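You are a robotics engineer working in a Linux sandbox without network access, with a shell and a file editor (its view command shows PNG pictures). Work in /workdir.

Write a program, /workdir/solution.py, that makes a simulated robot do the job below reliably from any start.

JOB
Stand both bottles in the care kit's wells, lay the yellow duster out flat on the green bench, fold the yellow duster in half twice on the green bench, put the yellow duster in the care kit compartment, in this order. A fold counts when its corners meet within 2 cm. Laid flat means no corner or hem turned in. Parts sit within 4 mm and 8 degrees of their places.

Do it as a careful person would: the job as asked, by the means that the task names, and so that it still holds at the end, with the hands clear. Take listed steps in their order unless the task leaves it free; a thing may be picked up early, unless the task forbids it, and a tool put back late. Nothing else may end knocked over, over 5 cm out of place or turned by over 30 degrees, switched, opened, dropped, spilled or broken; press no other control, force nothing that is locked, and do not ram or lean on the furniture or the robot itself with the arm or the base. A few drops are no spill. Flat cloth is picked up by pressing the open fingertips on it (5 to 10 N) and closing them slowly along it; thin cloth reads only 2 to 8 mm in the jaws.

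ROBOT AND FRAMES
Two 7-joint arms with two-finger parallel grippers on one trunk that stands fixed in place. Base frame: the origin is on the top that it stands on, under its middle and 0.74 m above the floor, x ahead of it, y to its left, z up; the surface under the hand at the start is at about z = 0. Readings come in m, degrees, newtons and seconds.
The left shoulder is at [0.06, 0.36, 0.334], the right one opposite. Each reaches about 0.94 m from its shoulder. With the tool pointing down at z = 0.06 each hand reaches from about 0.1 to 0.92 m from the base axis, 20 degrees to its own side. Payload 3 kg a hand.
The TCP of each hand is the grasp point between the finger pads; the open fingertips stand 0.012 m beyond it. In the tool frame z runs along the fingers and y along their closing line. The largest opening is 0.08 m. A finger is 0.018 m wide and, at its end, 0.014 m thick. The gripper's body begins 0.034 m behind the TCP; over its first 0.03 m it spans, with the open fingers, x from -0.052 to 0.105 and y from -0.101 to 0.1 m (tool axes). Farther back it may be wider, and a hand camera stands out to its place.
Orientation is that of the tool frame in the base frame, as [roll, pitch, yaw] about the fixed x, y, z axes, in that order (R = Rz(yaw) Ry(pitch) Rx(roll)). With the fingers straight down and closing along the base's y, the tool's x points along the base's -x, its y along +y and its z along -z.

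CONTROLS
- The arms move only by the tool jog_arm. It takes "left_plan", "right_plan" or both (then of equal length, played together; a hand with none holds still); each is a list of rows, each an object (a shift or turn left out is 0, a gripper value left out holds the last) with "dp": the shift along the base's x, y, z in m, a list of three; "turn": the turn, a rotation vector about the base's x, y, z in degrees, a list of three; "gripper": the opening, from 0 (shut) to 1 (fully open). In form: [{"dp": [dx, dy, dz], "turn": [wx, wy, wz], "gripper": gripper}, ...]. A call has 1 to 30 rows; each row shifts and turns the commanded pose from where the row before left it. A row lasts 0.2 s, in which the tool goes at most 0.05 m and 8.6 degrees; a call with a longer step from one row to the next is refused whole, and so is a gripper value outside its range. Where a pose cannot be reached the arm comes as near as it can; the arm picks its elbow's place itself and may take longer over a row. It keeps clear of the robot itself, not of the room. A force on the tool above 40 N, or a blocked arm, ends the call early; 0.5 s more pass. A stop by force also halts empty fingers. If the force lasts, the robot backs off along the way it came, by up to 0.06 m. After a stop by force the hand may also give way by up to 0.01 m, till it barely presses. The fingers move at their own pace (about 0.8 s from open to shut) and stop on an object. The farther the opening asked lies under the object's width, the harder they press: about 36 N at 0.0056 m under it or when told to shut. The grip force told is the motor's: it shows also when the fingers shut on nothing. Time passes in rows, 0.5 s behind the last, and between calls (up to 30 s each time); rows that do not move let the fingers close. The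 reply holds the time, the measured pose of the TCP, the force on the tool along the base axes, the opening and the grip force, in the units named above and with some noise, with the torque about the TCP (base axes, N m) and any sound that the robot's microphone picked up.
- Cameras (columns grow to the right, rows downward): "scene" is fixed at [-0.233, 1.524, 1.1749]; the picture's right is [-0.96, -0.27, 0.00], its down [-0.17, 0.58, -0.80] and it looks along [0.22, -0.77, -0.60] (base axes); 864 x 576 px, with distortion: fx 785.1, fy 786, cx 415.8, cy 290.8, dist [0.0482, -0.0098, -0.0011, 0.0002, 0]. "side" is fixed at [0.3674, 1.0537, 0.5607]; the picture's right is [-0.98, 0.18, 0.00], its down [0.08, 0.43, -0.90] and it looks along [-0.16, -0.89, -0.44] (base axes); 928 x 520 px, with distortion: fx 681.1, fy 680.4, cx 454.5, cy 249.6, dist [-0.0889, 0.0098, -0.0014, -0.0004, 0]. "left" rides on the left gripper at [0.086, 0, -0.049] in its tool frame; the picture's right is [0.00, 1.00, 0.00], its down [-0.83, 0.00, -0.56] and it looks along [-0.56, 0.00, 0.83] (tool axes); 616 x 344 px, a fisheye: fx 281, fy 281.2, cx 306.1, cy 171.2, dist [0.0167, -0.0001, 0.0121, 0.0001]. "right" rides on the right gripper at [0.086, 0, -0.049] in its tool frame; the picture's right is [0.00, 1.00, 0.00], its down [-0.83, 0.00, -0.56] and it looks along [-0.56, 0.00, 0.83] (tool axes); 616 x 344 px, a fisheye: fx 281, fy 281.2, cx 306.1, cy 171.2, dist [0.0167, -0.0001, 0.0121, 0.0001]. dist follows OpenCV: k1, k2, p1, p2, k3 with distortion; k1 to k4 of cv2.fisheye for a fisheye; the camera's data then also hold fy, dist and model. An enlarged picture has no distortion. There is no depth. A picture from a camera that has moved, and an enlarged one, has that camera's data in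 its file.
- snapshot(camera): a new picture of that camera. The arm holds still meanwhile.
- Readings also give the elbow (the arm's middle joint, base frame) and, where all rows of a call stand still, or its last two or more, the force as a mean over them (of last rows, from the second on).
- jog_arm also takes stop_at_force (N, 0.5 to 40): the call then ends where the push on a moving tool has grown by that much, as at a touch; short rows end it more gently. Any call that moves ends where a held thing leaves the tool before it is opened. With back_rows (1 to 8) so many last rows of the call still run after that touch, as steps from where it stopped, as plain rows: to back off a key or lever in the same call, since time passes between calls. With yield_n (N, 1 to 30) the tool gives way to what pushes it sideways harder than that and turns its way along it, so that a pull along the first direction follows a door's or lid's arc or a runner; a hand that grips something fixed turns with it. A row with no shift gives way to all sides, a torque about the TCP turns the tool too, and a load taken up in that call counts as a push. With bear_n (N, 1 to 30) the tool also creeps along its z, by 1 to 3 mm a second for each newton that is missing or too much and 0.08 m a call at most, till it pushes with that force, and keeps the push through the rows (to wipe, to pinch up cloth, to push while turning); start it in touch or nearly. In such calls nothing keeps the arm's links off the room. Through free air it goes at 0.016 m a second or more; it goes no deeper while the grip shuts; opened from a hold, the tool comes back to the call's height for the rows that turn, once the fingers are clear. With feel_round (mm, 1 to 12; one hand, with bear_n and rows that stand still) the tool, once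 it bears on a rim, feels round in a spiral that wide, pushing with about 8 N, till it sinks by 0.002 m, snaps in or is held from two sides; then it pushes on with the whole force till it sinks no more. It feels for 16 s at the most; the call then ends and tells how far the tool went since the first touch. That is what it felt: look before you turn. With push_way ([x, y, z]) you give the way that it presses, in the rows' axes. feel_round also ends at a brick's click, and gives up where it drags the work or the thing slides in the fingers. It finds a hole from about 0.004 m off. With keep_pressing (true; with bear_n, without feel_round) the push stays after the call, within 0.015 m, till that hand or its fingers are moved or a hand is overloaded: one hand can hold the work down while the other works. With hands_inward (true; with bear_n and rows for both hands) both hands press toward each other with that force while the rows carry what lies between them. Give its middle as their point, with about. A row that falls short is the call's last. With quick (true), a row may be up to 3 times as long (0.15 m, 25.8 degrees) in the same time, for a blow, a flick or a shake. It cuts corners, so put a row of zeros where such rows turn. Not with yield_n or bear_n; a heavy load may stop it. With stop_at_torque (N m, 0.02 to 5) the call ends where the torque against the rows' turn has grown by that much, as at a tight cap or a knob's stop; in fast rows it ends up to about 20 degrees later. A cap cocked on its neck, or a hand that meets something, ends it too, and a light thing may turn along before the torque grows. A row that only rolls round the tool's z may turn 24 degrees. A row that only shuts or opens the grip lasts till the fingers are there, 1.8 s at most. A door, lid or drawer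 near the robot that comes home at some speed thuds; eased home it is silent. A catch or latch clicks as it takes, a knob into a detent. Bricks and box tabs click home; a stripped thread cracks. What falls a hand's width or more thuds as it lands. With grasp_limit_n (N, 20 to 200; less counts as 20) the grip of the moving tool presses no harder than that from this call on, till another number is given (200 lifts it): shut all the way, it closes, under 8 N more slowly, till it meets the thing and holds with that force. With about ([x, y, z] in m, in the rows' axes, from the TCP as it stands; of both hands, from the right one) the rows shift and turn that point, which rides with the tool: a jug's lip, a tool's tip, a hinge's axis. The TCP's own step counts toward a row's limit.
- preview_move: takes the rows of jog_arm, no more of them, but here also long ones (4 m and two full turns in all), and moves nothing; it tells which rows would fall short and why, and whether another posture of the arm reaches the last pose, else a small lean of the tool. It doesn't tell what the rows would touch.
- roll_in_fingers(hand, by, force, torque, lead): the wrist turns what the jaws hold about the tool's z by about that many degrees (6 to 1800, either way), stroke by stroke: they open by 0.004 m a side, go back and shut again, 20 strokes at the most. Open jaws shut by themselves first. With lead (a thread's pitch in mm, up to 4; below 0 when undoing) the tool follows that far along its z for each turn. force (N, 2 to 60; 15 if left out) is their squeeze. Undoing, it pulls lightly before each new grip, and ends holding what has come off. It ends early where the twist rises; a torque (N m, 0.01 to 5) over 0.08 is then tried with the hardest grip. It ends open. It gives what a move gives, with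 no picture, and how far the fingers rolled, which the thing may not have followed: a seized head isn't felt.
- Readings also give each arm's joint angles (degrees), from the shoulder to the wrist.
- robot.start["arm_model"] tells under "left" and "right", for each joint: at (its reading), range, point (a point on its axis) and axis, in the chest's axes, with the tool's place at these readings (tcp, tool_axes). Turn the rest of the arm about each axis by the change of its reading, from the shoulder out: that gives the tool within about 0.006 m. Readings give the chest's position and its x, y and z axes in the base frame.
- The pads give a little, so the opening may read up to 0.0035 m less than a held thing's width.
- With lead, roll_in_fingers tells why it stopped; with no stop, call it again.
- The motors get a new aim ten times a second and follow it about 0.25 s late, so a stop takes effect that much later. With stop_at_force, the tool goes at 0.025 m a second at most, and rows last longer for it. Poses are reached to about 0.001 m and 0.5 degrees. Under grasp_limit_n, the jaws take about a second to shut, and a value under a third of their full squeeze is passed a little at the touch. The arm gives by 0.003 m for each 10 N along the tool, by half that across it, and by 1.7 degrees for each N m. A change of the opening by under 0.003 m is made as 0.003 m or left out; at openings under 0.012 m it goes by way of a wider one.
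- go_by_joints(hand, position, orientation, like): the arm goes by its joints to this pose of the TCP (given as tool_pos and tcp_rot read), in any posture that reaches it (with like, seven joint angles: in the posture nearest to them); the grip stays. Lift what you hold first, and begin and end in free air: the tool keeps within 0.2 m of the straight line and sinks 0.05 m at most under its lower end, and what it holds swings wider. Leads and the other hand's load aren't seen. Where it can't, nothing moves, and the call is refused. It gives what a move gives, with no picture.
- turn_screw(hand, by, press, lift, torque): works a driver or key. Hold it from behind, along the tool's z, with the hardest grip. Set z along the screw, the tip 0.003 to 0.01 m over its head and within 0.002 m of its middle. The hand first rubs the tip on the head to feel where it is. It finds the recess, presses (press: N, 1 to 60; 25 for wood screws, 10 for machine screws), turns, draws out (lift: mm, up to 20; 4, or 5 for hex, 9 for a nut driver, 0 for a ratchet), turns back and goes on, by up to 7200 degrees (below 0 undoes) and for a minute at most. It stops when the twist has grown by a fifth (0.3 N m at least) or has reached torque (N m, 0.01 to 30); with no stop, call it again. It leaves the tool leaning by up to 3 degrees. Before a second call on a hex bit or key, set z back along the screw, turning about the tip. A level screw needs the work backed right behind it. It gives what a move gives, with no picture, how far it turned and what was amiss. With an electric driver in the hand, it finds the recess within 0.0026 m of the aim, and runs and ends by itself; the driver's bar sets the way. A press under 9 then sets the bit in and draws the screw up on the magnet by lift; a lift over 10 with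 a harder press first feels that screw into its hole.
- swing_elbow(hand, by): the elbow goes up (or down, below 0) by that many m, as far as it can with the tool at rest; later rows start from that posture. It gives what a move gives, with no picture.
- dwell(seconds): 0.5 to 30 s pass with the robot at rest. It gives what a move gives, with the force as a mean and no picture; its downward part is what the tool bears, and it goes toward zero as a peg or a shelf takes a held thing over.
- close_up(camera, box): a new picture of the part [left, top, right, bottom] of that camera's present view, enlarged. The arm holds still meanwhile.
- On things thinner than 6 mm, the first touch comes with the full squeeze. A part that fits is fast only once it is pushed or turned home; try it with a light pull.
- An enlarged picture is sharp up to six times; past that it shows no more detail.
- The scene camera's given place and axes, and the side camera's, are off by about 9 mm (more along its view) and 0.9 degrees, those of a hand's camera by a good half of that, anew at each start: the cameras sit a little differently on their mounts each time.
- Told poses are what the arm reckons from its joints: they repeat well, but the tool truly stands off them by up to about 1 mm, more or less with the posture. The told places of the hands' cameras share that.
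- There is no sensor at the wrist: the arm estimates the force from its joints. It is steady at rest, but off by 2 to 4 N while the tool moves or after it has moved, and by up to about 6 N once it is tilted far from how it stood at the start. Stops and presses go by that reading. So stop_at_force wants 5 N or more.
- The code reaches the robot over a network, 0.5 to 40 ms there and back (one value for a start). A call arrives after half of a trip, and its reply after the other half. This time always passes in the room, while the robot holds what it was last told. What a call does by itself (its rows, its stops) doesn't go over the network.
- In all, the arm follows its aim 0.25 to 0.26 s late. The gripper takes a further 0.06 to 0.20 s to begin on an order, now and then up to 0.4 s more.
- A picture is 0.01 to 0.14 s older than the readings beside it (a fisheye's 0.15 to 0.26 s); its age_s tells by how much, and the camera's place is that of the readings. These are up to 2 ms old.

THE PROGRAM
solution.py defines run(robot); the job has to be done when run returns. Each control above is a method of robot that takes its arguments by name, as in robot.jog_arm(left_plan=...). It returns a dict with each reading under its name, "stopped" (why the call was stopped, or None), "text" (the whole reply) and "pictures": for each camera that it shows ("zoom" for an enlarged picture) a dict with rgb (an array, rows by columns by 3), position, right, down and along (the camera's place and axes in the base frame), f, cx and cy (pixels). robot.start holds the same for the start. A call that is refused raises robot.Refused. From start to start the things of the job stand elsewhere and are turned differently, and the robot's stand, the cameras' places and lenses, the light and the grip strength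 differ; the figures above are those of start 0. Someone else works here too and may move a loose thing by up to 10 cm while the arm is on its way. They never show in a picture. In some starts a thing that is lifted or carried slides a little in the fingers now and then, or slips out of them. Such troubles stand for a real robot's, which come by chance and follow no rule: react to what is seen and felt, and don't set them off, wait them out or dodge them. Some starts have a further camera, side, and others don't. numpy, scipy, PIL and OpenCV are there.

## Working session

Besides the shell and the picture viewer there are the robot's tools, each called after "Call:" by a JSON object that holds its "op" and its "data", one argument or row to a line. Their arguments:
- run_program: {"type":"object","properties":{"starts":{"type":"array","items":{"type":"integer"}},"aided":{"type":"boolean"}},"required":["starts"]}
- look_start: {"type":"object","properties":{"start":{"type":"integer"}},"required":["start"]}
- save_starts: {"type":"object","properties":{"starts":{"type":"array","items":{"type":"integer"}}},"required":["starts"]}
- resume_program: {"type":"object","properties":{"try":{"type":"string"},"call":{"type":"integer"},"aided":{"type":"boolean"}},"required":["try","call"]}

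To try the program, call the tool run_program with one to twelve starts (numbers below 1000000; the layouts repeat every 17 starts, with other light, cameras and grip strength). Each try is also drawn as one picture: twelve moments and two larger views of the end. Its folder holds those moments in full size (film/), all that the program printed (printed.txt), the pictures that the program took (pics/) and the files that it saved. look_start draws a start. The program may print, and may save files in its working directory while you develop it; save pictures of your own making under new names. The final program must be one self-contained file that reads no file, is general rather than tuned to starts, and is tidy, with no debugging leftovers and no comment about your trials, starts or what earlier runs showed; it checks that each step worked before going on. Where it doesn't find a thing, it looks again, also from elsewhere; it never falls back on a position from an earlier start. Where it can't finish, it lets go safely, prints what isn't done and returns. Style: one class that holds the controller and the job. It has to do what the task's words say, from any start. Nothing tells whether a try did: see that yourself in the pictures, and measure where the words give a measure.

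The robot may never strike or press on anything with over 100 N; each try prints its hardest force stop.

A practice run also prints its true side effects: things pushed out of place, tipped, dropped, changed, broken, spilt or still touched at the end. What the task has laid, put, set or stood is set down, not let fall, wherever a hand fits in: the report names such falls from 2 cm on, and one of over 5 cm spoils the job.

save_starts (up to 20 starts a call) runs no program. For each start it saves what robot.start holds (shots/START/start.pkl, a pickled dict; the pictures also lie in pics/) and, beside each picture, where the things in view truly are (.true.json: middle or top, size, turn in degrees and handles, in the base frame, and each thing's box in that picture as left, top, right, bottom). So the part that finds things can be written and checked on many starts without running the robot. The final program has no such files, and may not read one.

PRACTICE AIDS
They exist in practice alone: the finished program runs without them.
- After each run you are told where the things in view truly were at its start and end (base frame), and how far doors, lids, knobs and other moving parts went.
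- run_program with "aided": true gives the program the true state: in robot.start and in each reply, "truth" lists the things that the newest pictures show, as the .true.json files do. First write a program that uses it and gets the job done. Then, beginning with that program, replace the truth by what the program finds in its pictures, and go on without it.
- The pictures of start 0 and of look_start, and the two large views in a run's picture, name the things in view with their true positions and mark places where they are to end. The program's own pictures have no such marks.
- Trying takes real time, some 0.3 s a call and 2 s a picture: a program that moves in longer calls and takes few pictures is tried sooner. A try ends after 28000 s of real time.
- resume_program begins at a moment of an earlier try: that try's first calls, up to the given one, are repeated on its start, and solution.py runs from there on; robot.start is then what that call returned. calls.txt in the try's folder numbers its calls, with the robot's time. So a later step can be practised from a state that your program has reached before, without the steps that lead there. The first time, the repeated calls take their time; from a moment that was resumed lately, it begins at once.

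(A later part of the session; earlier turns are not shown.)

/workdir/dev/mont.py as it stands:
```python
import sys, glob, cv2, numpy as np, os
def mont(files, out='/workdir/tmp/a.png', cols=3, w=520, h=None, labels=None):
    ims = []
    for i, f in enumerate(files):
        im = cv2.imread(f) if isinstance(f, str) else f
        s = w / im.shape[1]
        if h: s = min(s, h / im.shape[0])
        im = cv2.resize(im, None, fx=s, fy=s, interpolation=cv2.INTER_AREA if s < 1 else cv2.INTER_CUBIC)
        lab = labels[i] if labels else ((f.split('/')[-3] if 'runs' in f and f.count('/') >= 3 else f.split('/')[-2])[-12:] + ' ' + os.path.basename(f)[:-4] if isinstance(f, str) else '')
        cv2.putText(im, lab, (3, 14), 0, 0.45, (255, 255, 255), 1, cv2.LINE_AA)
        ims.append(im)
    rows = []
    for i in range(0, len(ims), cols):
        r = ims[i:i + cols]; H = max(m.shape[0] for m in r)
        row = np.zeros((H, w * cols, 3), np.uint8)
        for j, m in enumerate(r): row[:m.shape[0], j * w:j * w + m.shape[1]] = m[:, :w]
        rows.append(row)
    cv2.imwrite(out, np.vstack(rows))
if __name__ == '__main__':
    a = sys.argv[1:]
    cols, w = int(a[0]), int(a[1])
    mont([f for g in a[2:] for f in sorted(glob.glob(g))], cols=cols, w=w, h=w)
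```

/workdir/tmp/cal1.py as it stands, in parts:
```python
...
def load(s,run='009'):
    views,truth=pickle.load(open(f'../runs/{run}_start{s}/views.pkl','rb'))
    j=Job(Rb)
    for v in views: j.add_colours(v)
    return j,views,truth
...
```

```bash
cd /workdir; for s in 0 2 3 4 5 8 9 12; do echo "== $s"; awk '/RES note/{n=$3" "$4} /^  #/{h=$0} /!!/ && !/changed by as much/ {print n, substr(h,1,150); print "      ", substr($0,1,110), substr($0, index($0,"q="))}' runs/065_start$s/log.txt | head -10 | cut -c1-250; done
```

```text
== 0
3 hem   #85 jog_arm rt=377 t=161.8 | l5 [0.4455, 0.1307, 0.0154] F=[0.6, 0.7, -0.2] o=0.0455 g=0.0 | r5 [0.4463, -0.09, 0.0136] F=[1.1, 0.0, -1.2] o=0.0522 
         !! stopped in row 3 (right hand): the force on the tool passed its limit at 40 N (the readings are from afte q=[18.3, 26.3, 10.2, 139.3, -38.8, 22.9, -33.2] [35.2, 28.1, 0.1, 134.6, -15.6, 25.7, -26.6]
4 corners   #106 jog_arm rt=420 t=195.7 | l6 [0.1925, 0.1075, 0.0169] F=[2.2, 0.1, 1.2] o=0.0311 g=0.1 | r6 [0.463, 0.1067, 0.0157] F=[-0.5, -0.2, 0.4] o=0.034 
         !! stopped in row 1 (left hand): the force on the tool passed its limit at 40 N (the readings are from after q=[54.2, 14.7, 8.0, 162.1, 51.1, 19.9, 11.7] [42.3, 42.7, 5.7, 105.5, 7.7, 37.5, -128.3]
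4 corners   #113 jog_arm rt=445 t=204.6 | l6 [0.1918, 0.1077, 0.016] F=[0.5, 1.5, 5.6] o=0.0363 g=0.0
         !! stopped in row 1 (left hand): the force on the tool passed its limit at 40 N (the readings are from after q=[53.9, 14.9, 8.4, 162.0, 51.3, 19.9, 11.7] [42.3, 42.5, 5.7, 105.6, 7.6, 37.6, -128.3]
4 corners   #115 jog_arm rt=454 t=207.6 | l6 [0.1923, 0.107, 0.0174] F=[1.5, -1.2, 0.5] o=0.0511 g=0.0
         !! stopped in row 5 (left hand): the force on the tool passed its limit at 40 N (the readings are from after q=[53.8, 14.6, 8.3, 162.0, 51.2, 20.1, 11.8] [42.3, 42.5, 5.7, 105.6, 7.6, 37.6, -128.3]
4 corners   #116 jog_arm rt=455 t=208.1 | l1 [0.1922, 0.107, 0.017] F=[0.3, 1.0, 1.2] o=0.0511 g=0.0
         !! stopped in row 1 (left hand): the force on the tool passed its limit at 40 N (the readings are from after q=[53.8, 14.8, 8.3, 162.0, 51.0, 20.1, 11.9] [42.3, 42.5, 5.7, 105.6, 7.6, 37.6, -128.3]
== 2
4 corners   #127 jog_arm rt=575 t=236.0 | l6 [0.2759, 0.1881, 0.0177] F=[1.1, 0.8, 0.4] o=0.034 g=0.0 | r6 [0.2379, -0.0997, 0.0163] F=[1.4, -0.8, 2.7] o=0.034 
         !! stopped in row 1 (left hand): the force on the tool passed its limit at 40 N (the readings are from after q=[44.8, 13.9, -6.6, 163.2, -53.6, 20.1, -9.0] [57.2, 17.1, -0.7, 156.0, -17.7, 26.1, -6.9]
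8 corners   #222 jog_arm rt=1112 t=447.6 | l6 [0.2879, 0.1632, 0.0167] F=[0.4, -1.2, 1.0] o=0.0338 g=0.0 | r6 [0.2869, -0.1278, 0.0166] F=[1.4, 0.3, 1.5] o=0.03
         !! stopped in row 1 (left hand): the force on the tool passed its limit at 40 N (the readings are from after q=[52.4, 15.8, -9.9, 159.8, -36.6, 21.2, -14.8] [48.5, 17.5, -1.5, 155.2, -32.0, 25.7, -12.1]
8 corners   #224 jog_arm rt=1129 t=451.2 | l6 [0.288, 0.1622, 0.0173] F=[0.8, 1.2, 1.8] o=0.0437 g=0.1
         !! stopped in row 6 (left hand): the force on the tool passed its limit at 40 N (the readings are from after q=[52.2, 15.7, -9.6, 159.8, -36.3, 21.4, -15.0] [48.5, 17.2, -1.4, 155.3, -31.9, 25.9, -12.2]
8 corners   #229 jog_arm rt=1151 t=456.9 | l6 [0.2873, 0.163, 0.017] F=[1.1, 1.3, 2.1] o=0.0375 g=0.1
         !! stopped in row 1 (left hand): the force on the tool passed its limit at 40 N (the readings are from after q=[52.2, 15.6, -9.7, 160.0, -37.3, 21.1, -14.5] [48.5, 17.2, -1.4, 155.3, -31.9, 25.9, -12.2]
9 frame   #252 jog_arm rt=1255 t=500.9 | l6 [0.5482, -0.0735, 0.0166] F=[0.3, 1.2, 1.3] o=0.034 g=0.1 | r6 [0.267, -0.0811, 0.0167] F=[2.4, 0.5, 1.8] o=0.0336
         !! stopped in row 1 (right hand): the force on the tool passed its limit at 40 N (the readings are from afte q=[37.4, 44.0, 3.3, 106.9, -49.3, 20.6, -93.0] [30.7, 19.8, 18.1, 153.1, 21.5, 23.4, 25.9]
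== 3
12 corners   #268 jog_arm rt=1234 t=496.4 | l6 [0.2869, 0.157, 0.0164] F=[1.5, -0.5, 3.9] o=0.0333 g=0.1 | r6 [0.298, -0.1346, 0.0167] F=[0.5, -1.2, -0.6] o=0.03
         !! stopped in row 1 (right hand): the force on the tool passed its limit at 40 N (the readings are from afte q=[45.2, 16.0, -2.5, 158.6, -35.9, 23.5, -10.6] [46.7, 17.5, -2.0, 155.0, -33.1, 25.1, -13.5]
16 frame   #339 jog_arm rt=1494 t=614.6 | l6 [0.2599, 0.1892, 0.017] F=[-0.5, 0.2, 0.4] o=0.0241 g=0.0 | r6 [0.2431, -0.0884, 0.0163] F=[0.2, 1.1, 0.5] o=0.033
         !! stopped in row 1 (left hand): the force on the tool passed its limit at 40 N (the readings are from after q=[45.9, 13.4, -6.1, 164.9, -49.8, 19.7, -6.5] [56.9, 18.0, 0.1, 153.9, -19.3, 27.3, -8.3]
16 frame   #348 jog_arm rt=1535 t=629.6 | r6 [0.242, -0.0892, 0.016] F=[-1.6, -1.1, 2.3] o=0.0028 g=4.7
         !! stopped in row 4 (right hand): the force on the tool passed its limit at 40 N (the readings are from afte q=[45.6, 12.0, -5.5, 165.5, -48.5, 20.4, -7.8] [56.8, 17.8, 0.2, 154.3, -19.9, 26.9, -7.7]
20 frame   #429 jog_arm rt=1855 t=775.1 | l1 [0.2463, 0.1959, 0.0166] F=[-1.0, 0.9, -0.7] o=0.0441 g=0.0 | r1 [0.2496, -0.0921, 0.0166] F=[1.1, -0.2, 4.1] o=0.
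         !! stopped in row 1 (left hand): the force on the tool passed its limit at 40 N (the readings are from after q=[43.8, 12.7, -3.7, 166.6, -49.0, 19.8, -3.1] [55.4, 17.9, 0.3, 154.1, -23.0, 26.9, -10.1]
20 frame   #430 jog_arm rt=1858 t=776.2 | l6 [0.2462, 0.1957, 0.0174] F=[0.3, -2.0, 0.5] o=0.0231 g=0.1 | r6 [0.2487, -0.091, 0.017] F=[0.2, 0.0, 1.5] o=0.0213
         !! stopped in row 2 (left hand): the force on the tool passed its limit at 40 N (the readings are from after q=[43.7, 12.5, -3.8, 166.8, -49.4, 19.4, -2.9] [55.9, 17.9, 0.2, 153.9, -23.4, 27.4, -9.5]
== 4
3 hem   #84 jog_arm rt=402 t=170.1 | l5 [0.3184, 0.176, 0.0164] F=[0.1, 0.1, -0.8] o=0.0303 g=0.0 | r5 [0.3188, -0.1365, 0.0153] F=[-1.2, -1.5, -0.5] o=0.03
         !! stopped in row 2 (right hand): the force on the tool passed its limit at 40 N (the readings are from afte q=[41.1, 17.0, -4.1, 156.5, -30.3, 24.5, -12.5] [44.6, 19.1, -2.1, 151.8, -21.3, 27.7, -11.8]
21 hem   #438 jog_arm rt=2329 t=915.0 | l6 [0.3982, 0.1339, 0.0183] F=[-0.6, 0.2, 0.3] o=0.0118 g=1.4 | r6 [0.4221, -0.1404, 0.0166] F=[0.0, 0.5, -0.1] o=0.0
         !! stopped in row 3 (left hand): the held thing left the tool; the commanded pose is now the measured one [] q=[40.2, 23.1, -3.8, 142.9, -31.5, 29.4, -25.3] [31.1, 23.6, 0.0, 143.4, -13.5, 21.9, -17.9]
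== 5
   #30 jog_arm rt=88 t=45.6 | r30 [0.4614, -0.2975, 0.1469] F=[1.5, -0.2, 2.5] o=0.0 g=16.9
         !! stopped in row 10 (right hand): the held thing left the tool; the commanded pose is now the measured one  q=[-0.4, -10.6, -0.8, 133.6, -0.5, 67.2, -1.0] [8.6, 4.6, -1.7, 141.2, 7.1, 53.7, 11.6]
8 tips   #168 jog_arm rt=781 t=322.6 | l6 [0.4346, 0.2073, 0.0137] F=[1.1, -2.5, 2.3] o=0.0038 g=20.9 | r6 [0.4144, -0.1113, 0.0138] F=[-0.7, -1.1, 2.9] o=0.
         !! stopped in row 4 (left hand): the force on the tool passed its limit at 40 N (the readings are from after q=[24.4, 22.6, -2.6, 147.1, -21.0, 18.3, -27.1] [35.3, 24.9, -0.3, 141.6, -16.4, 22.2, -22.7]
10 tug   #210 jog_arm rt=998 t=406.6 | l10 [0.2422, 0.1146, 0.0972] F=[1.0, -2.3, -0.6] o=0.0499 g=0.1 | r10 [0.2592, -0.0764, 0.0991] F=[0.7, -0.4, 0.9] o=0
         !! None ['left hand out of reach, approached as far as the arm can: row 10 (row 10: joint 5, 6 at its end (1 q=[-9.9, 33.7, 39.6, 136.7, -163.1, -32.7, 16.8] [39.2, -1.1, 16.7, 163.0, 63.9, 21.8, -9.9]
== 8
   #18 jog_arm rt=49 t=23.2 | r22 [0.5753, -0.2481, 0.129] F=[0.2, 1.5, 2.1] o=0.0 g=32.1
         !! stopped in row 4 (right hand): the held thing left the tool; the commanded pose is now the measured one [ q=[-0.7, -10.5, -0.5, 133.7, -0.1, 66.9, -0.9] [11.6, 18.8, 0.2, 124.5, 2.6, 46.5, 9.9]
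4 hem   #108 jog_arm rt=451 t=212.7 | l6 [0.2792, 0.1579, 0.0173] F=[0.9, -1.1, 2.9] o=0.0044 g=10.1 | r6 [0.4169, -0.0786, 0.0154] F=[0.2, 0.9, 2.4] o=0.00
         !! stopped in row 4 (left hand): the force on the tool passed its limit at 40 N (the readings are from after q=[35.8, 15.3, 6.7, 160.3, 53.7, 20.7, 12.3] [40.4, 25.9, -2.8, 140.3, -27.5, 17.9, -49.1]
6 frame   #166 jog_arm rt=752 t=333.8 | l2 [0.3233, 0.1428, 0.0394] F=[0.5, 0.4, 0.0] o=0.0439 g=0.0 | r2 [0.5457, 0.1166, 0.0256] F=[-1.1, 1.3, 1.8] o=0.0439
         !! None ['left hand out of reach, approached as far as the arm can: row 2 (row 2: the arm would meet the oth q=[44.9, 14.0, -6.0, 153.8, 22.5, 29.9, 10.6] [35.8, 55.4, 7.0, 78.3, 10.1, 60.7, -138.5]
6 frame   #168 jog_arm rt=762 t=336.2 | l8 [0.3232, 0.143, 0.0382] F=[0.0, 0.6, -0.4] o=0.0439 g=0.1
         !! None ['left hand out of reach, approached as far as the arm can: row 2 (row 2: the arm would meet the oth q=[44.8, 14.3, -6.0, 153.7, 22.6, 29.8, 10.5] [35.7, 56.5, 7.1, 77.7, 10.0, 60.0, -138.7]
10 corners   #273 jog_arm rt=1314 t=557.2 | l6 [0.5019, -0.1089, 0.0154] F=[0.1, 0.4, 1.4] o=0.0341 g=0.2 | r6 [0.212, -0.1194, 0.0163] F=[1.8, -0.1, 1.6] o=0.03
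         !! stopped in row 1 (right hand): the force on the tool passed its limit at 40 N (the readings are from afte q=[42.2, 46.7, 3.4, 97.1, 7.6, 43.0, -134.8] [49.1, 14.8, 7.7, 161.9, 40.5, 21.0, 10.9]
== 9
1 hang   #46 jog_arm rt=127 t=70.2 | l6 [0.2852, 0.4543, 0.018] F=[0.1, -1.6, 3.2] o=0.0251 g=0.1
         !! stopped in row 2 (left hand): the force on the tool passed its limit at 40 N (the readings are from after q=[-11.9, 13.9, -2.9, 164.0, -57.7, 32.2, -4.3] [-0.9, -10.5, -0.3, 133.6, -0.2, 67.1, -1.1]
4 hem   #108 jog_arm rt=445 t=194.3 | l6 [0.2728, 0.1707, 0.0172] F=[1.9, -0.6, 1.4] o=0.0248 g=0.0 | r6 [0.4244, -0.0342, 0.0154] F=[-0.1, 0.4, 2.7] o=0.02
         !! stopped in row 2 (left hand): the force on the tool passed its limit at 40 N (the readings are from after q=[39.4, 14.9, 1.9, 160.9, -4.9, 24.0, -1.0] [28.4, 29.3, 11.6, 135.1, 12.2, 18.8, -114.9]
14 frame   #334 jog_arm rt=1586 t=661.9 | l6 [0.2831, 0.1658, 0.0161] F=[1.1, -0.2, 16.5] o=0.0341 g=0.1 | r6 [0.254, -0.1097, 0.0164] F=[-1.4, -0.4, 6.3] o=0.
         !! stopped in row 1 (left hand): the force on the tool passed its limit at 40 N (the readings are from after q=[43.6, 15.5, -2.2, 160.0, -43.0, 22.6, -10.7] [53.3, 17.1, -0.2, 156.0, -24.5, 26.0, -8.5]
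14 frame   #340 jog_arm rt=1602 t=669.9 | l1 [0.2822, 0.1651, 0.0172] F=[1.0, -1.1, 1.8] o=0.0508 g=0.1
         !! stopped in row 1 (left hand): the force on the tool passed its limit at 40 N (the readings are from after q=[43.4, 15.3, -1.8, 160.0, -42.8, 23.0, -10.7] [53.2, 16.7, -0.1, 156.1, -24.3, 26.2, -8.7]
14 frame   #341 jog_arm rt=1605 t=671.2 | l6 [0.2834, 0.1652, 0.016] F=[-2.5, 3.1, 16.2] o=0.0254 g=0.1
         !! stopped in row 2 (left hand): the force on the tool passed its limit at 40 N (the readings are from after q=[43.1, 15.6, -1.9, 159.9, -43.1, 22.3, -10.8] [53.2, 16.7, 0.0, 156.1, -24.3, 26.2, -8.7]
== 12
3 hem   #71 jog_arm rt=329 t=138.6 | l6 [0.3633, 0.0833, 0.0161] F=[0.4, 1.8, 4.5] o=0.0339 g=0.5 | r6 [0.3651, -0.1157, 0.021] F=[-0.7, -0.8, 5.8] o=0.0354
         !! stopped in row 1 (left hand): the force on the tool passed its limit at 40 N (the readings are from after q=[3.7, 28.6, 38.3, 148.9, 55.2, 1.8, -125.6] [31.7, 20.3, 6.0, 149.6, 7.8, 19.0, 19.5]
4 hem   #89 jog_arm rt=423 t=174.1 | l2 [0.3, 0.1324, 0.0673] F=[1.0, 1.1, -0.5] o=0.0498 g=0.1 | r2 [0.4891, 0.012, 0.0626] F=[0.4, -0.8, 0.6] o=0.0435 g=0
         !! None ['left hand out of reach, approached as far as the arm can: row 1 (row 1: the arm would meet the oth q=[27.1, 6.6, 14.9, 158.7, 3.4, 29.2, 10.6] [38.5, 29.3, 2.2, 122.6, -2.5, 28.1, -111.8]
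4 hem   #91 jog_arm rt=435 t=179.2 | l14 [0.2994, 0.1335, 0.0442] F=[1.5, 0.9, -0.7] o=0.0498 g=0.1
         !! None ['left hand out of reach, approached as far as the arm can: row 6 (row 6: the arm would meet the oth q=[27.0, 12.2, 14.0, 156.3, 1.9, 28.8, 11.1] [38.3, 35.7, 2.2, 121.1, -3.5, 23.2, -111.1]
4 hem   #95 jog_arm rt=453 t=185.4 | l1 [0.2995, 0.1334, 0.0443] F=[1.5, 1.0, -0.7] o=0.0501 g=0.1
         !! None ['left hand out of reach, approached as far as the arm can: row 1 (row 1: the arm would meet the oth q=[27.1, 12.2, 14.0, 156.3, 1.9, 28.8, 11.1] [38.2, 35.9, 2.4, 120.9, -3.4, 23.2, -110.9]
4 hem   #96 jog_arm rt=455 t=186.7 | l1 [0.2995, 0.1334, 0.0443] F=[1.5, 1.0, -0.6] o=0.057 g=0.0
         !! None ['left hand out of reach, approached as far as the arm can: row 1 (row 1: the arm would meet the oth q=[27.1, 12.2, 14.0, 156.3, 1.9, 28.8, 11.1] [38.2, 35.9, 2.4, 120.9, -3.4, 23.2, -110.9]
```

```bash
cd /workdir; grep "RES\|!!" runs/065_start0/log.txt | grep -v "changed by as much" | tail -42 | cut -c1-210; echo; grep "RES\|!!\|^kit" runs/065_start15/log.txt | grep -v "changed by as much" | head -34 | cut -c1-170; rm -f tmp/a.png; python3 dev/mont.py 5 380 'runs/065_start0/n1[789].jpg' 'runs/065_start0/n2[1].jpg' 'runs/065_start5/n{19,20,21,22,23}.jpg' runs/065_start5/n19.jpg runs/065_start5/n21.jpg runs/065_start5/n23.jpg runs/065_start6/n13.jpg runs/065_start6/n15.jpg runs/065_start6/n17.jpg
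```

```text
RES pinch 0 {'left': (0.003, 5.4, array([ 0.465,  0.034,  5.048, 10.   ,  0.044])), 'right': (0.003, 4.1, array([ 0.191,  0.01 ,  5.048, 20.   ,  0.044]))}
RES stretch 0.276 0.292 [-4.6, 0.7, -0.7] [5.3, 0.2, 0.3]
RES RESULT F1  d01 d23 d12 d30 d02 d13 [299. 313.  28.   7. 319. 294.] [0.161 0.323] 0.96
RES note 13 F1 0 0.557 0.51 call 284 rt 1130
RES note 14 fold2 4.8 0.557 0.51 call 284 rt 1130
RES pinch 0 {'left': (0.003, 35.9, array([  0.533,   0.079, -90.   , -18.   ,   0.048])), 'right': (0.0067, 27.1, array([  0.535,  -0.035,  90.273, -18.   ,   0.048]))}
RES pinch 1 {'left': (0.0041, 36.0, array([  0.533,   0.079, -90.   , -18.   ,   0.055]))}
RES before wipe [[0.31, -0.047, 0.008], [0.264, -0.025, 0.001], [0.242, -0.041, 0.001], [0.305, -0.05, 0.009]]
RES RESULT F2  d01 d23 d12 d30 d02 d13 [28.  8. 28. 14. 12. 34.] [0.165 0.167] 0.95
RES note 15 F2 0 0.291 0.28 call 321 rt 1296
RES overhang 0.371 0.465
RES kit again [ 0.005  0.    -0.191] (array([ 0.366, -0.443,  7.945]), np.float32(0.37650394))
RES entry 60 4.6 1.9 [('right', [[68.0, 10.0, 0.0], [68.0, 32.0, 0.0], [68.0, 20.0, -18.0]], array([ 0.426, -0.185]))]
RES note 16 slide 7 0.291 0.28 call 324 rt 1304
RES RESULT F2  d01 d23 d12 d30 d02 d13 [28.  7. 27. 14. 13. 33.] [0.164 0.167] 0.96
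RES note 17 F2 0 0.291 0.27 call 336 rt 1356
RES overhang 0.22 0.318
RES note 18 drag 2.7 0.291 0.27 call 336 rt 1356
RES pinch 0 {'right': (0.0052, 7.6, array([ 0.424, -0.189, 68.228, 10.   ,  0.078]))}
RES MOVED wooden care kit [0.361, -0.444, 0.015] [0.334, -0.56, 0.015] 0
RES MOVED white polish bottle [0.453, -0.383, 0.062] [0.436, -0.514, 0.062] 1
RES MOVED yellow oil bottle [0.466, -0.478, 0.054] [0.434, -0.608, 0.054] 0
RES RESULT F2  d01 d23 d12 d30 d02 d13 [26.  3. 27. 13. 12. 30.] [0.147 0.166] 0.83
RES note 19 F2 0 0.224 0.2 call 350 rt 1463
RES overhang -0.067 0.031
RES note 20 slide 3 0.224 0.2 call 350 rt 1464
RES RESULT F2  d01 d23 d12 d30 d02 d13 [27.  4. 27. 11. 12. 30.] [0.129 0.171] 0.87
RES note 21 F2 0 0.215 0.2 call 360 rt 1497
RES overhang -0.086 0.002
RES note 22 slide 3 0.215 0.2 call 360 rt 1497
RES RESULT F2  d01 d23 d12 d30 d02 d13 [27.  3. 28. 11. 12. 29.] [0.131 0.174] 0.83
RES note 23 F2 0 0.209 0.19 call 370 rt 1525
RES overhang -0.086 0.001
RES note 24 slide 3 0.209 0.19 call 370 rt 1525
RES RESULT F2  d01 d23 d12 d30 d02 d13 [28.  4. 28. 12. 13. 30.] [0.131 0.176] 0.79
RES note 25 F2 0 0.203 0.18 call 380 rt 1552
RES overhang -0.086 0.0
RES note 26 slide 3 0.203 0.18 call 380 rt 1552
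RES RESULT F2  d01 d23 d12 d30 d02 d13 [28.  4. 28. 11. 12. 30.] [0.135 0.175] 0.81
RES note 27 F2 0 0.214 0.2 call 390 rt 1578
RES overhang -0.093 -0.008
RES note 28 DONE 0 0.214 0.2 call 390 rt 1578

RES MOVED wooden care kit [0.435, -0.181, 0.015] [0.455, -0.126, 0.015] 0
RES MOVED yellow oil bottle [0.265, -0.372, 0.049] [0.429, -0.275, 0.071] 1
kit [  0.439  -0.181 -95.97 ] 0.08972691 aside [0.051 0.   ]
  !! stopped in row 3 (right hand): the held thing left the tool; the commanded pose is now the measured one [] q=[1.8, -10.7, -2.9, 133.9, -0.8, 66.8, -0.5] [5.2, 8.2, 5
RES MOVED yellow oil bottle [0.429, -0.275, 0.071] [0.416, -0.278, 0.05] 3
RES first yellow oil bottle -0.0020000000000000018 [ 0.381 -0.275  0.132  0.    40.     0.     0.   ]
RES check yellow oil bottle [ 0.035 -0.003]
RES MOVED yellow oil bottle [0.417, -0.279, 0.049] [0.42, -0.276, 0.087] 1
kit [  0.436  -0.184 -97.05 ] 0.124626674 aside [0.039 0.   ]
RES MOVED yellow oil bottle [0.42, -0.276, 0.087] [0.377, -0.278, 0.087] 1
RES MOVED yellow oil bottle [0.377, -0.278, 0.087] [0.377, -0.278, 0.052] 1
RES first yellow oil bottle -0.0020000000000000018 [ 0.376 -0.277  0.132  0.    10.     0.     0.   ]
RES MOVED yellow oil bottle [0.377, -0.278, 0.052] [0.377, -0.279, 0.049] 0
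RES check yellow oil bottle [-0.002 -0.001]
RES MOVED white polish bottle [0.501, -0.387, 0.057] [0.506, -0.289, 0.095] 0
kit [  0.439  -0.187 -98.91 ] 0.2146648 aside [0.035 0.   ]
RES MOVED white polish bottle [0.506, -0.289, 0.095] [0.471, -0.293, 0.095] 0
RES MOVED white polish bottle [0.471, -0.293, 0.095] [0.471, -0.293, 0.059] 0
RES first white polish bottle -0.0020000000000000018 [ 0.47  -0.293  0.147  0.     0.     0.     0.   ]
RES check white polish bottle [-0.004  0.   ]
RES inset 0.028
RES note 1 hang 1.8 0.209 0.19 call 53 rt 114
RES pinch 0 {'left': (0.0024, 32.4, array([  0.402,   0.472, -59.758,  20.   ,   0.05 ]))}
RES inset 0.028
RES note 2 hem 6.0 0.456 0.42 call 67 rt 177
  !! stopped in row 3 (right hand): the force on the tool passed its limit at 40 N (the readings are from after the stop); the commanded pose is now the measured one [] q
  !! stopped in row 1 (left hand): the force on the tool passed its limit at 40 N (the readings are from after the stop); the commanded pose is now the measured one [] q=
RES MOVED wooden care kit [0.455, -0.126, 0.015] [0.458, -0.126, 0.015] 0
RES pinch 0 {'left': (0.0027, 5.1, array([  0.312,   0.314, -52.864,  20.   ,   0.044])), 'right': (0.0, 25.0, array([ 0.417,  0.026, 99.828,  0.   ,  0.05 ]))}
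  !! stopped in row 3 (right hand): the force on the tool passed its limit at 40 N (the readings are from after the stop); the commanded pose is now the measured one [] q
RES MOVED wooden care kit [0.457, -0.126, 0.015] [0.454, -0.123, 0.015] 0
  !! stopped in row 1 (right hand): the force on the tool passed its limit at 46 N (the readings are from after the stop); the commanded pose is now the measured one [] q
RES MOVED wooden care kit [0.454, -0.123, 0.015] [0.451, -0.124, 0.015] 0
RES MOVED wooden care kit [0.45, -0.124, 0.015] [0.467, -0.123, 0.015] 0
```

View /workdir/tmp/a.png

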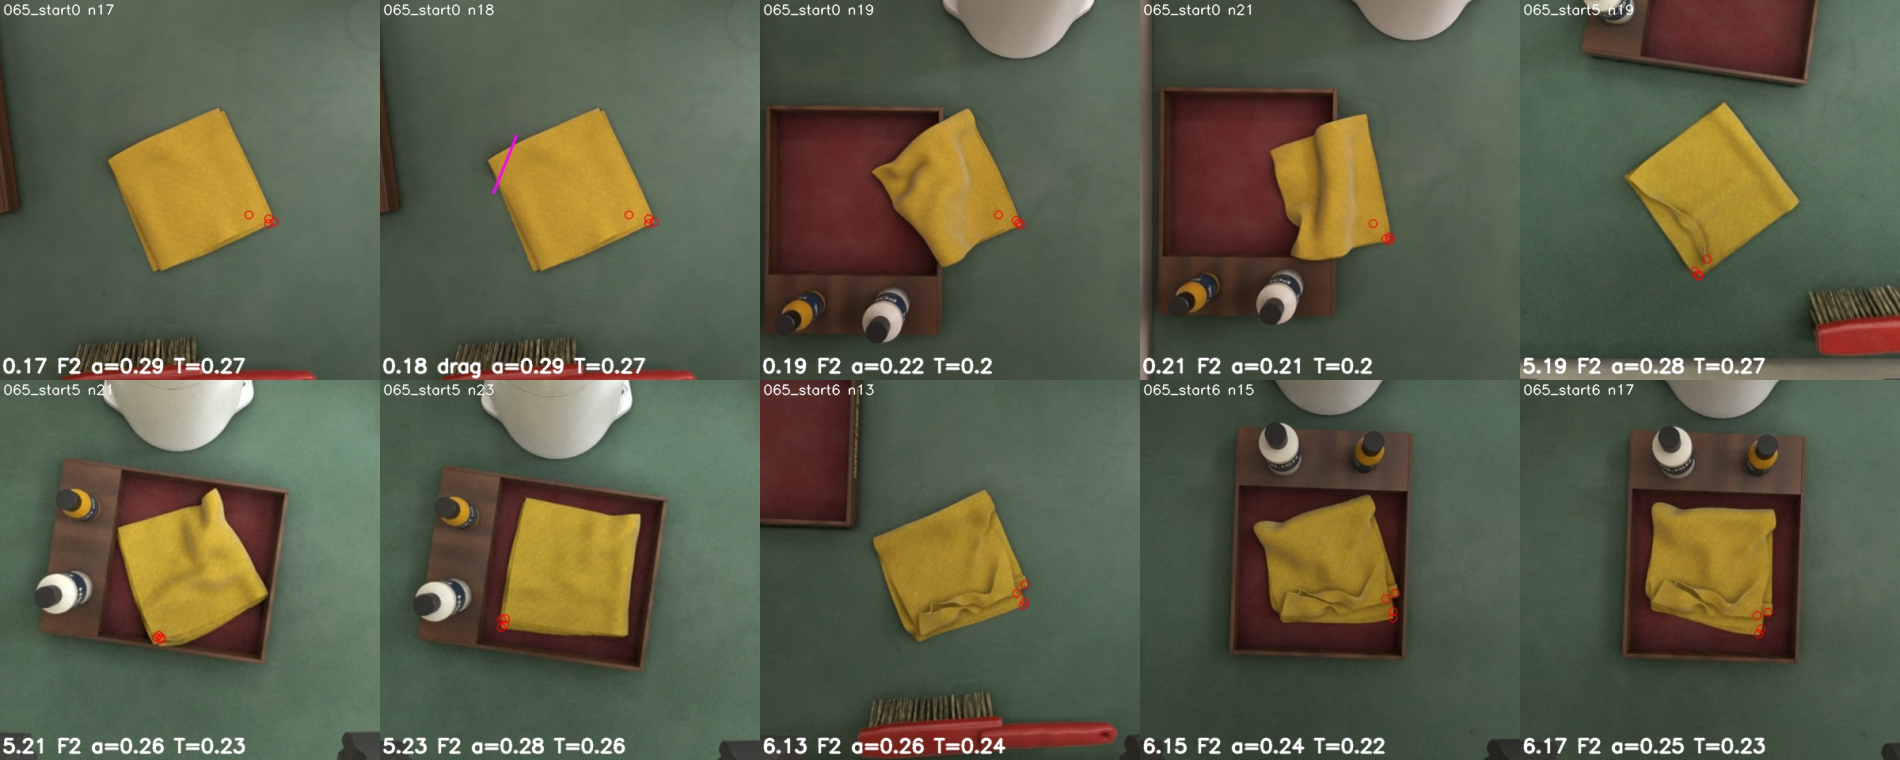

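```bash
cd /workdir; cat > tmp/ears2.py <<'E'
import glob,re,pickle,numpy as np,sys
for r in sorted(glob.glob(sys.argv[1]),key=lambda f:(f[:8],int(f.split('start')[1]))):
    out=[]
    for f in sorted(glob.glob(r+'/n*.pkl')):
        d=pickle.load(open(f,'rb')); T=d['truth']
        if not T or T['lies_open']<0.72: continue
        C=np.array(T['own_corners']); P=C[:,:2]
        face='+' if np.cross(P[2]-P[0],P[3]-P[1])>0 else '-'
        O=np.array(T['corners'])[:,:2]
        s=''
        for k in range(4):
            gap=np.linalg.norm(O-P[k],axis=1).min()
            if C[k,2]>0.0035 or gap>0.016: s+=f' c{k}:z{C[k,2]*1000:.0f}g{gap*1000:.0f}'
        out.append(f[-6:-4]+face+s)
    print(r[5:],' | '.join(out))
E
python3 tmp/ears2.py 'runs/065_*' 2>/dev/null
```

```text
065_start0 06+ c1:z1g16 c2:z15g0 | 07+ c0:z4g0 c1:z1g16 c2:z8g0 | 08+ c0:z4g0 c2:z7g0 | 09+ c1:z12g11 | 10+ c0:z5g0 c1:z12g11 | 11+ c1:z1g21 | 12+ c1:z12g0
065_start1 
065_start2 04- c1:z1g48 c2:z8g15 | 05- c2:z5g0 | 06- c1:z1g31 c2:z5g0 | 07- | 08- c1:z1g31 | 09- c0:z1g31 c1:z1g31 | 10- c1:z1g21 | 14+ c0:z6g0 c1:z1g57 | 15+ c1:z3g20 | 16+ c1:z19g10 | 17+ c1:z19g13 | 18+ c1:z19g10 | 19+ c0:z5g0 c1:z18g10 | 20+ c0:z9g0 c1:z19g10
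065_start3 06+ c1:z15g0 | 07+ c3:z4g29 | 08+ c1:z15g16 c2:z4g0 c3:z6g23 | 09+ c1:z15g15 c3:z8g14 | 10+ c1:z1g20 c2:z5g0 | 11+ c1:z1g22 c2:z5g0 | 12+ c1:z1g22 c2:z5g0 | 13+ | 14+ | 15+ | 16+ c2:z4g0 | 17+ c1:z1g16 c2:z8g0 c3:z1g32 | 18+ c1:z12g11 c3:z1g16 | 19+ c2:z5g0 c3:z1g16 | 20+ c1:z1g25 c2:z4g0 | 21+ | 22+ c3:z1g16 | 23+ c0:z7g0 | 24+ c0:z7g0 | 25+ | 26+ c1:z11g0 | 27+ c1:z11g0
065_start4 07+ c0:z4g0 c1:z19g8 c2:z11g61 | 08+ c0:z5g0 c1:z13g5 c2:z8g59 | 09+ c1:z5g0 | 10+ c1:z4g0
065_start5 10+ c3:z10g19 | 11+ c3:z3g19 | 12+ c3:z3g21 | 13+ | 14+ c0:z4g0 c3:z10g0
065_start6 06+ c1:z1g16 | 07+ c1:z4g0 | 08+ c1:z4g0
065_start7 05+ | 06+ | 07+ | 08+ | 09+ | 18- c0:z1g47 c1:z12g0 c3:z14g27 | 19- c0:z1g16 c1:z15g0 c3:z7g29 | 20- c1:z4g0 c3:z7g25 | 21- c1:z4g0 c3:z11g16
065_start8 06- c1:z13g14 | 07- c1:z1g16 | 08- c1:z1g27 c2:z1g47 | 09- c1:z10g26 | 10- | 11- c3:z2g30 | 12- c1:z1g21 | 13- c1:z1g23 | 14- c1:z1g24 | 15- c1:z1g29 c2:z7g0 c3:z3g35 | 16- c1:z1g28 | 17- c3:z1g16 | 18- c0:z1g29 c2:z5g0 c3:z1g31 | 19- c2:z6g19 c3:z1g31
065_start9 05+ | 06+ | 07+ c1:z1g18 | 08+ c1:z1g16 c2:z7g0 | 09+ c1:z1g16 | 10+ | 11+ c1:z1g16 | 12+ | 13+ | 14+ c2:z4g0 | 15+ c2:z4g0 | 16+ | 17+ c3:z9g0 | 18+ c1:z1g16 | 19+ | 20+ | 21+ c1:z1g16 | 22+ | 23+
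065_start12 08+ c0:z14g58 c1:z2g49 | 09+ c1:z4g0 c3:z4g15 | 10+ c1:z5g0 c2:z4g0 c3:z1g16 | 12+ c1:z5g0 c2:z5g0 c3:z1g16 | 13+ c1:z4g0 c2:z6g0 | 14+ c1:z4g0 c2:z4g0 | 15+ | 16+ c2:z4g0 | 17+ c2:z8g0 | 18+
065_start15 10+ c0:z18g0 c3:z6g0 | 11+ c0:z10g0 c3:z6g0 | 12+ c3:z6g0 | 13+ c3:z5g0 | 14+ c3:z6g0 | 15+ c0:z4g0 c3:z6g0
```

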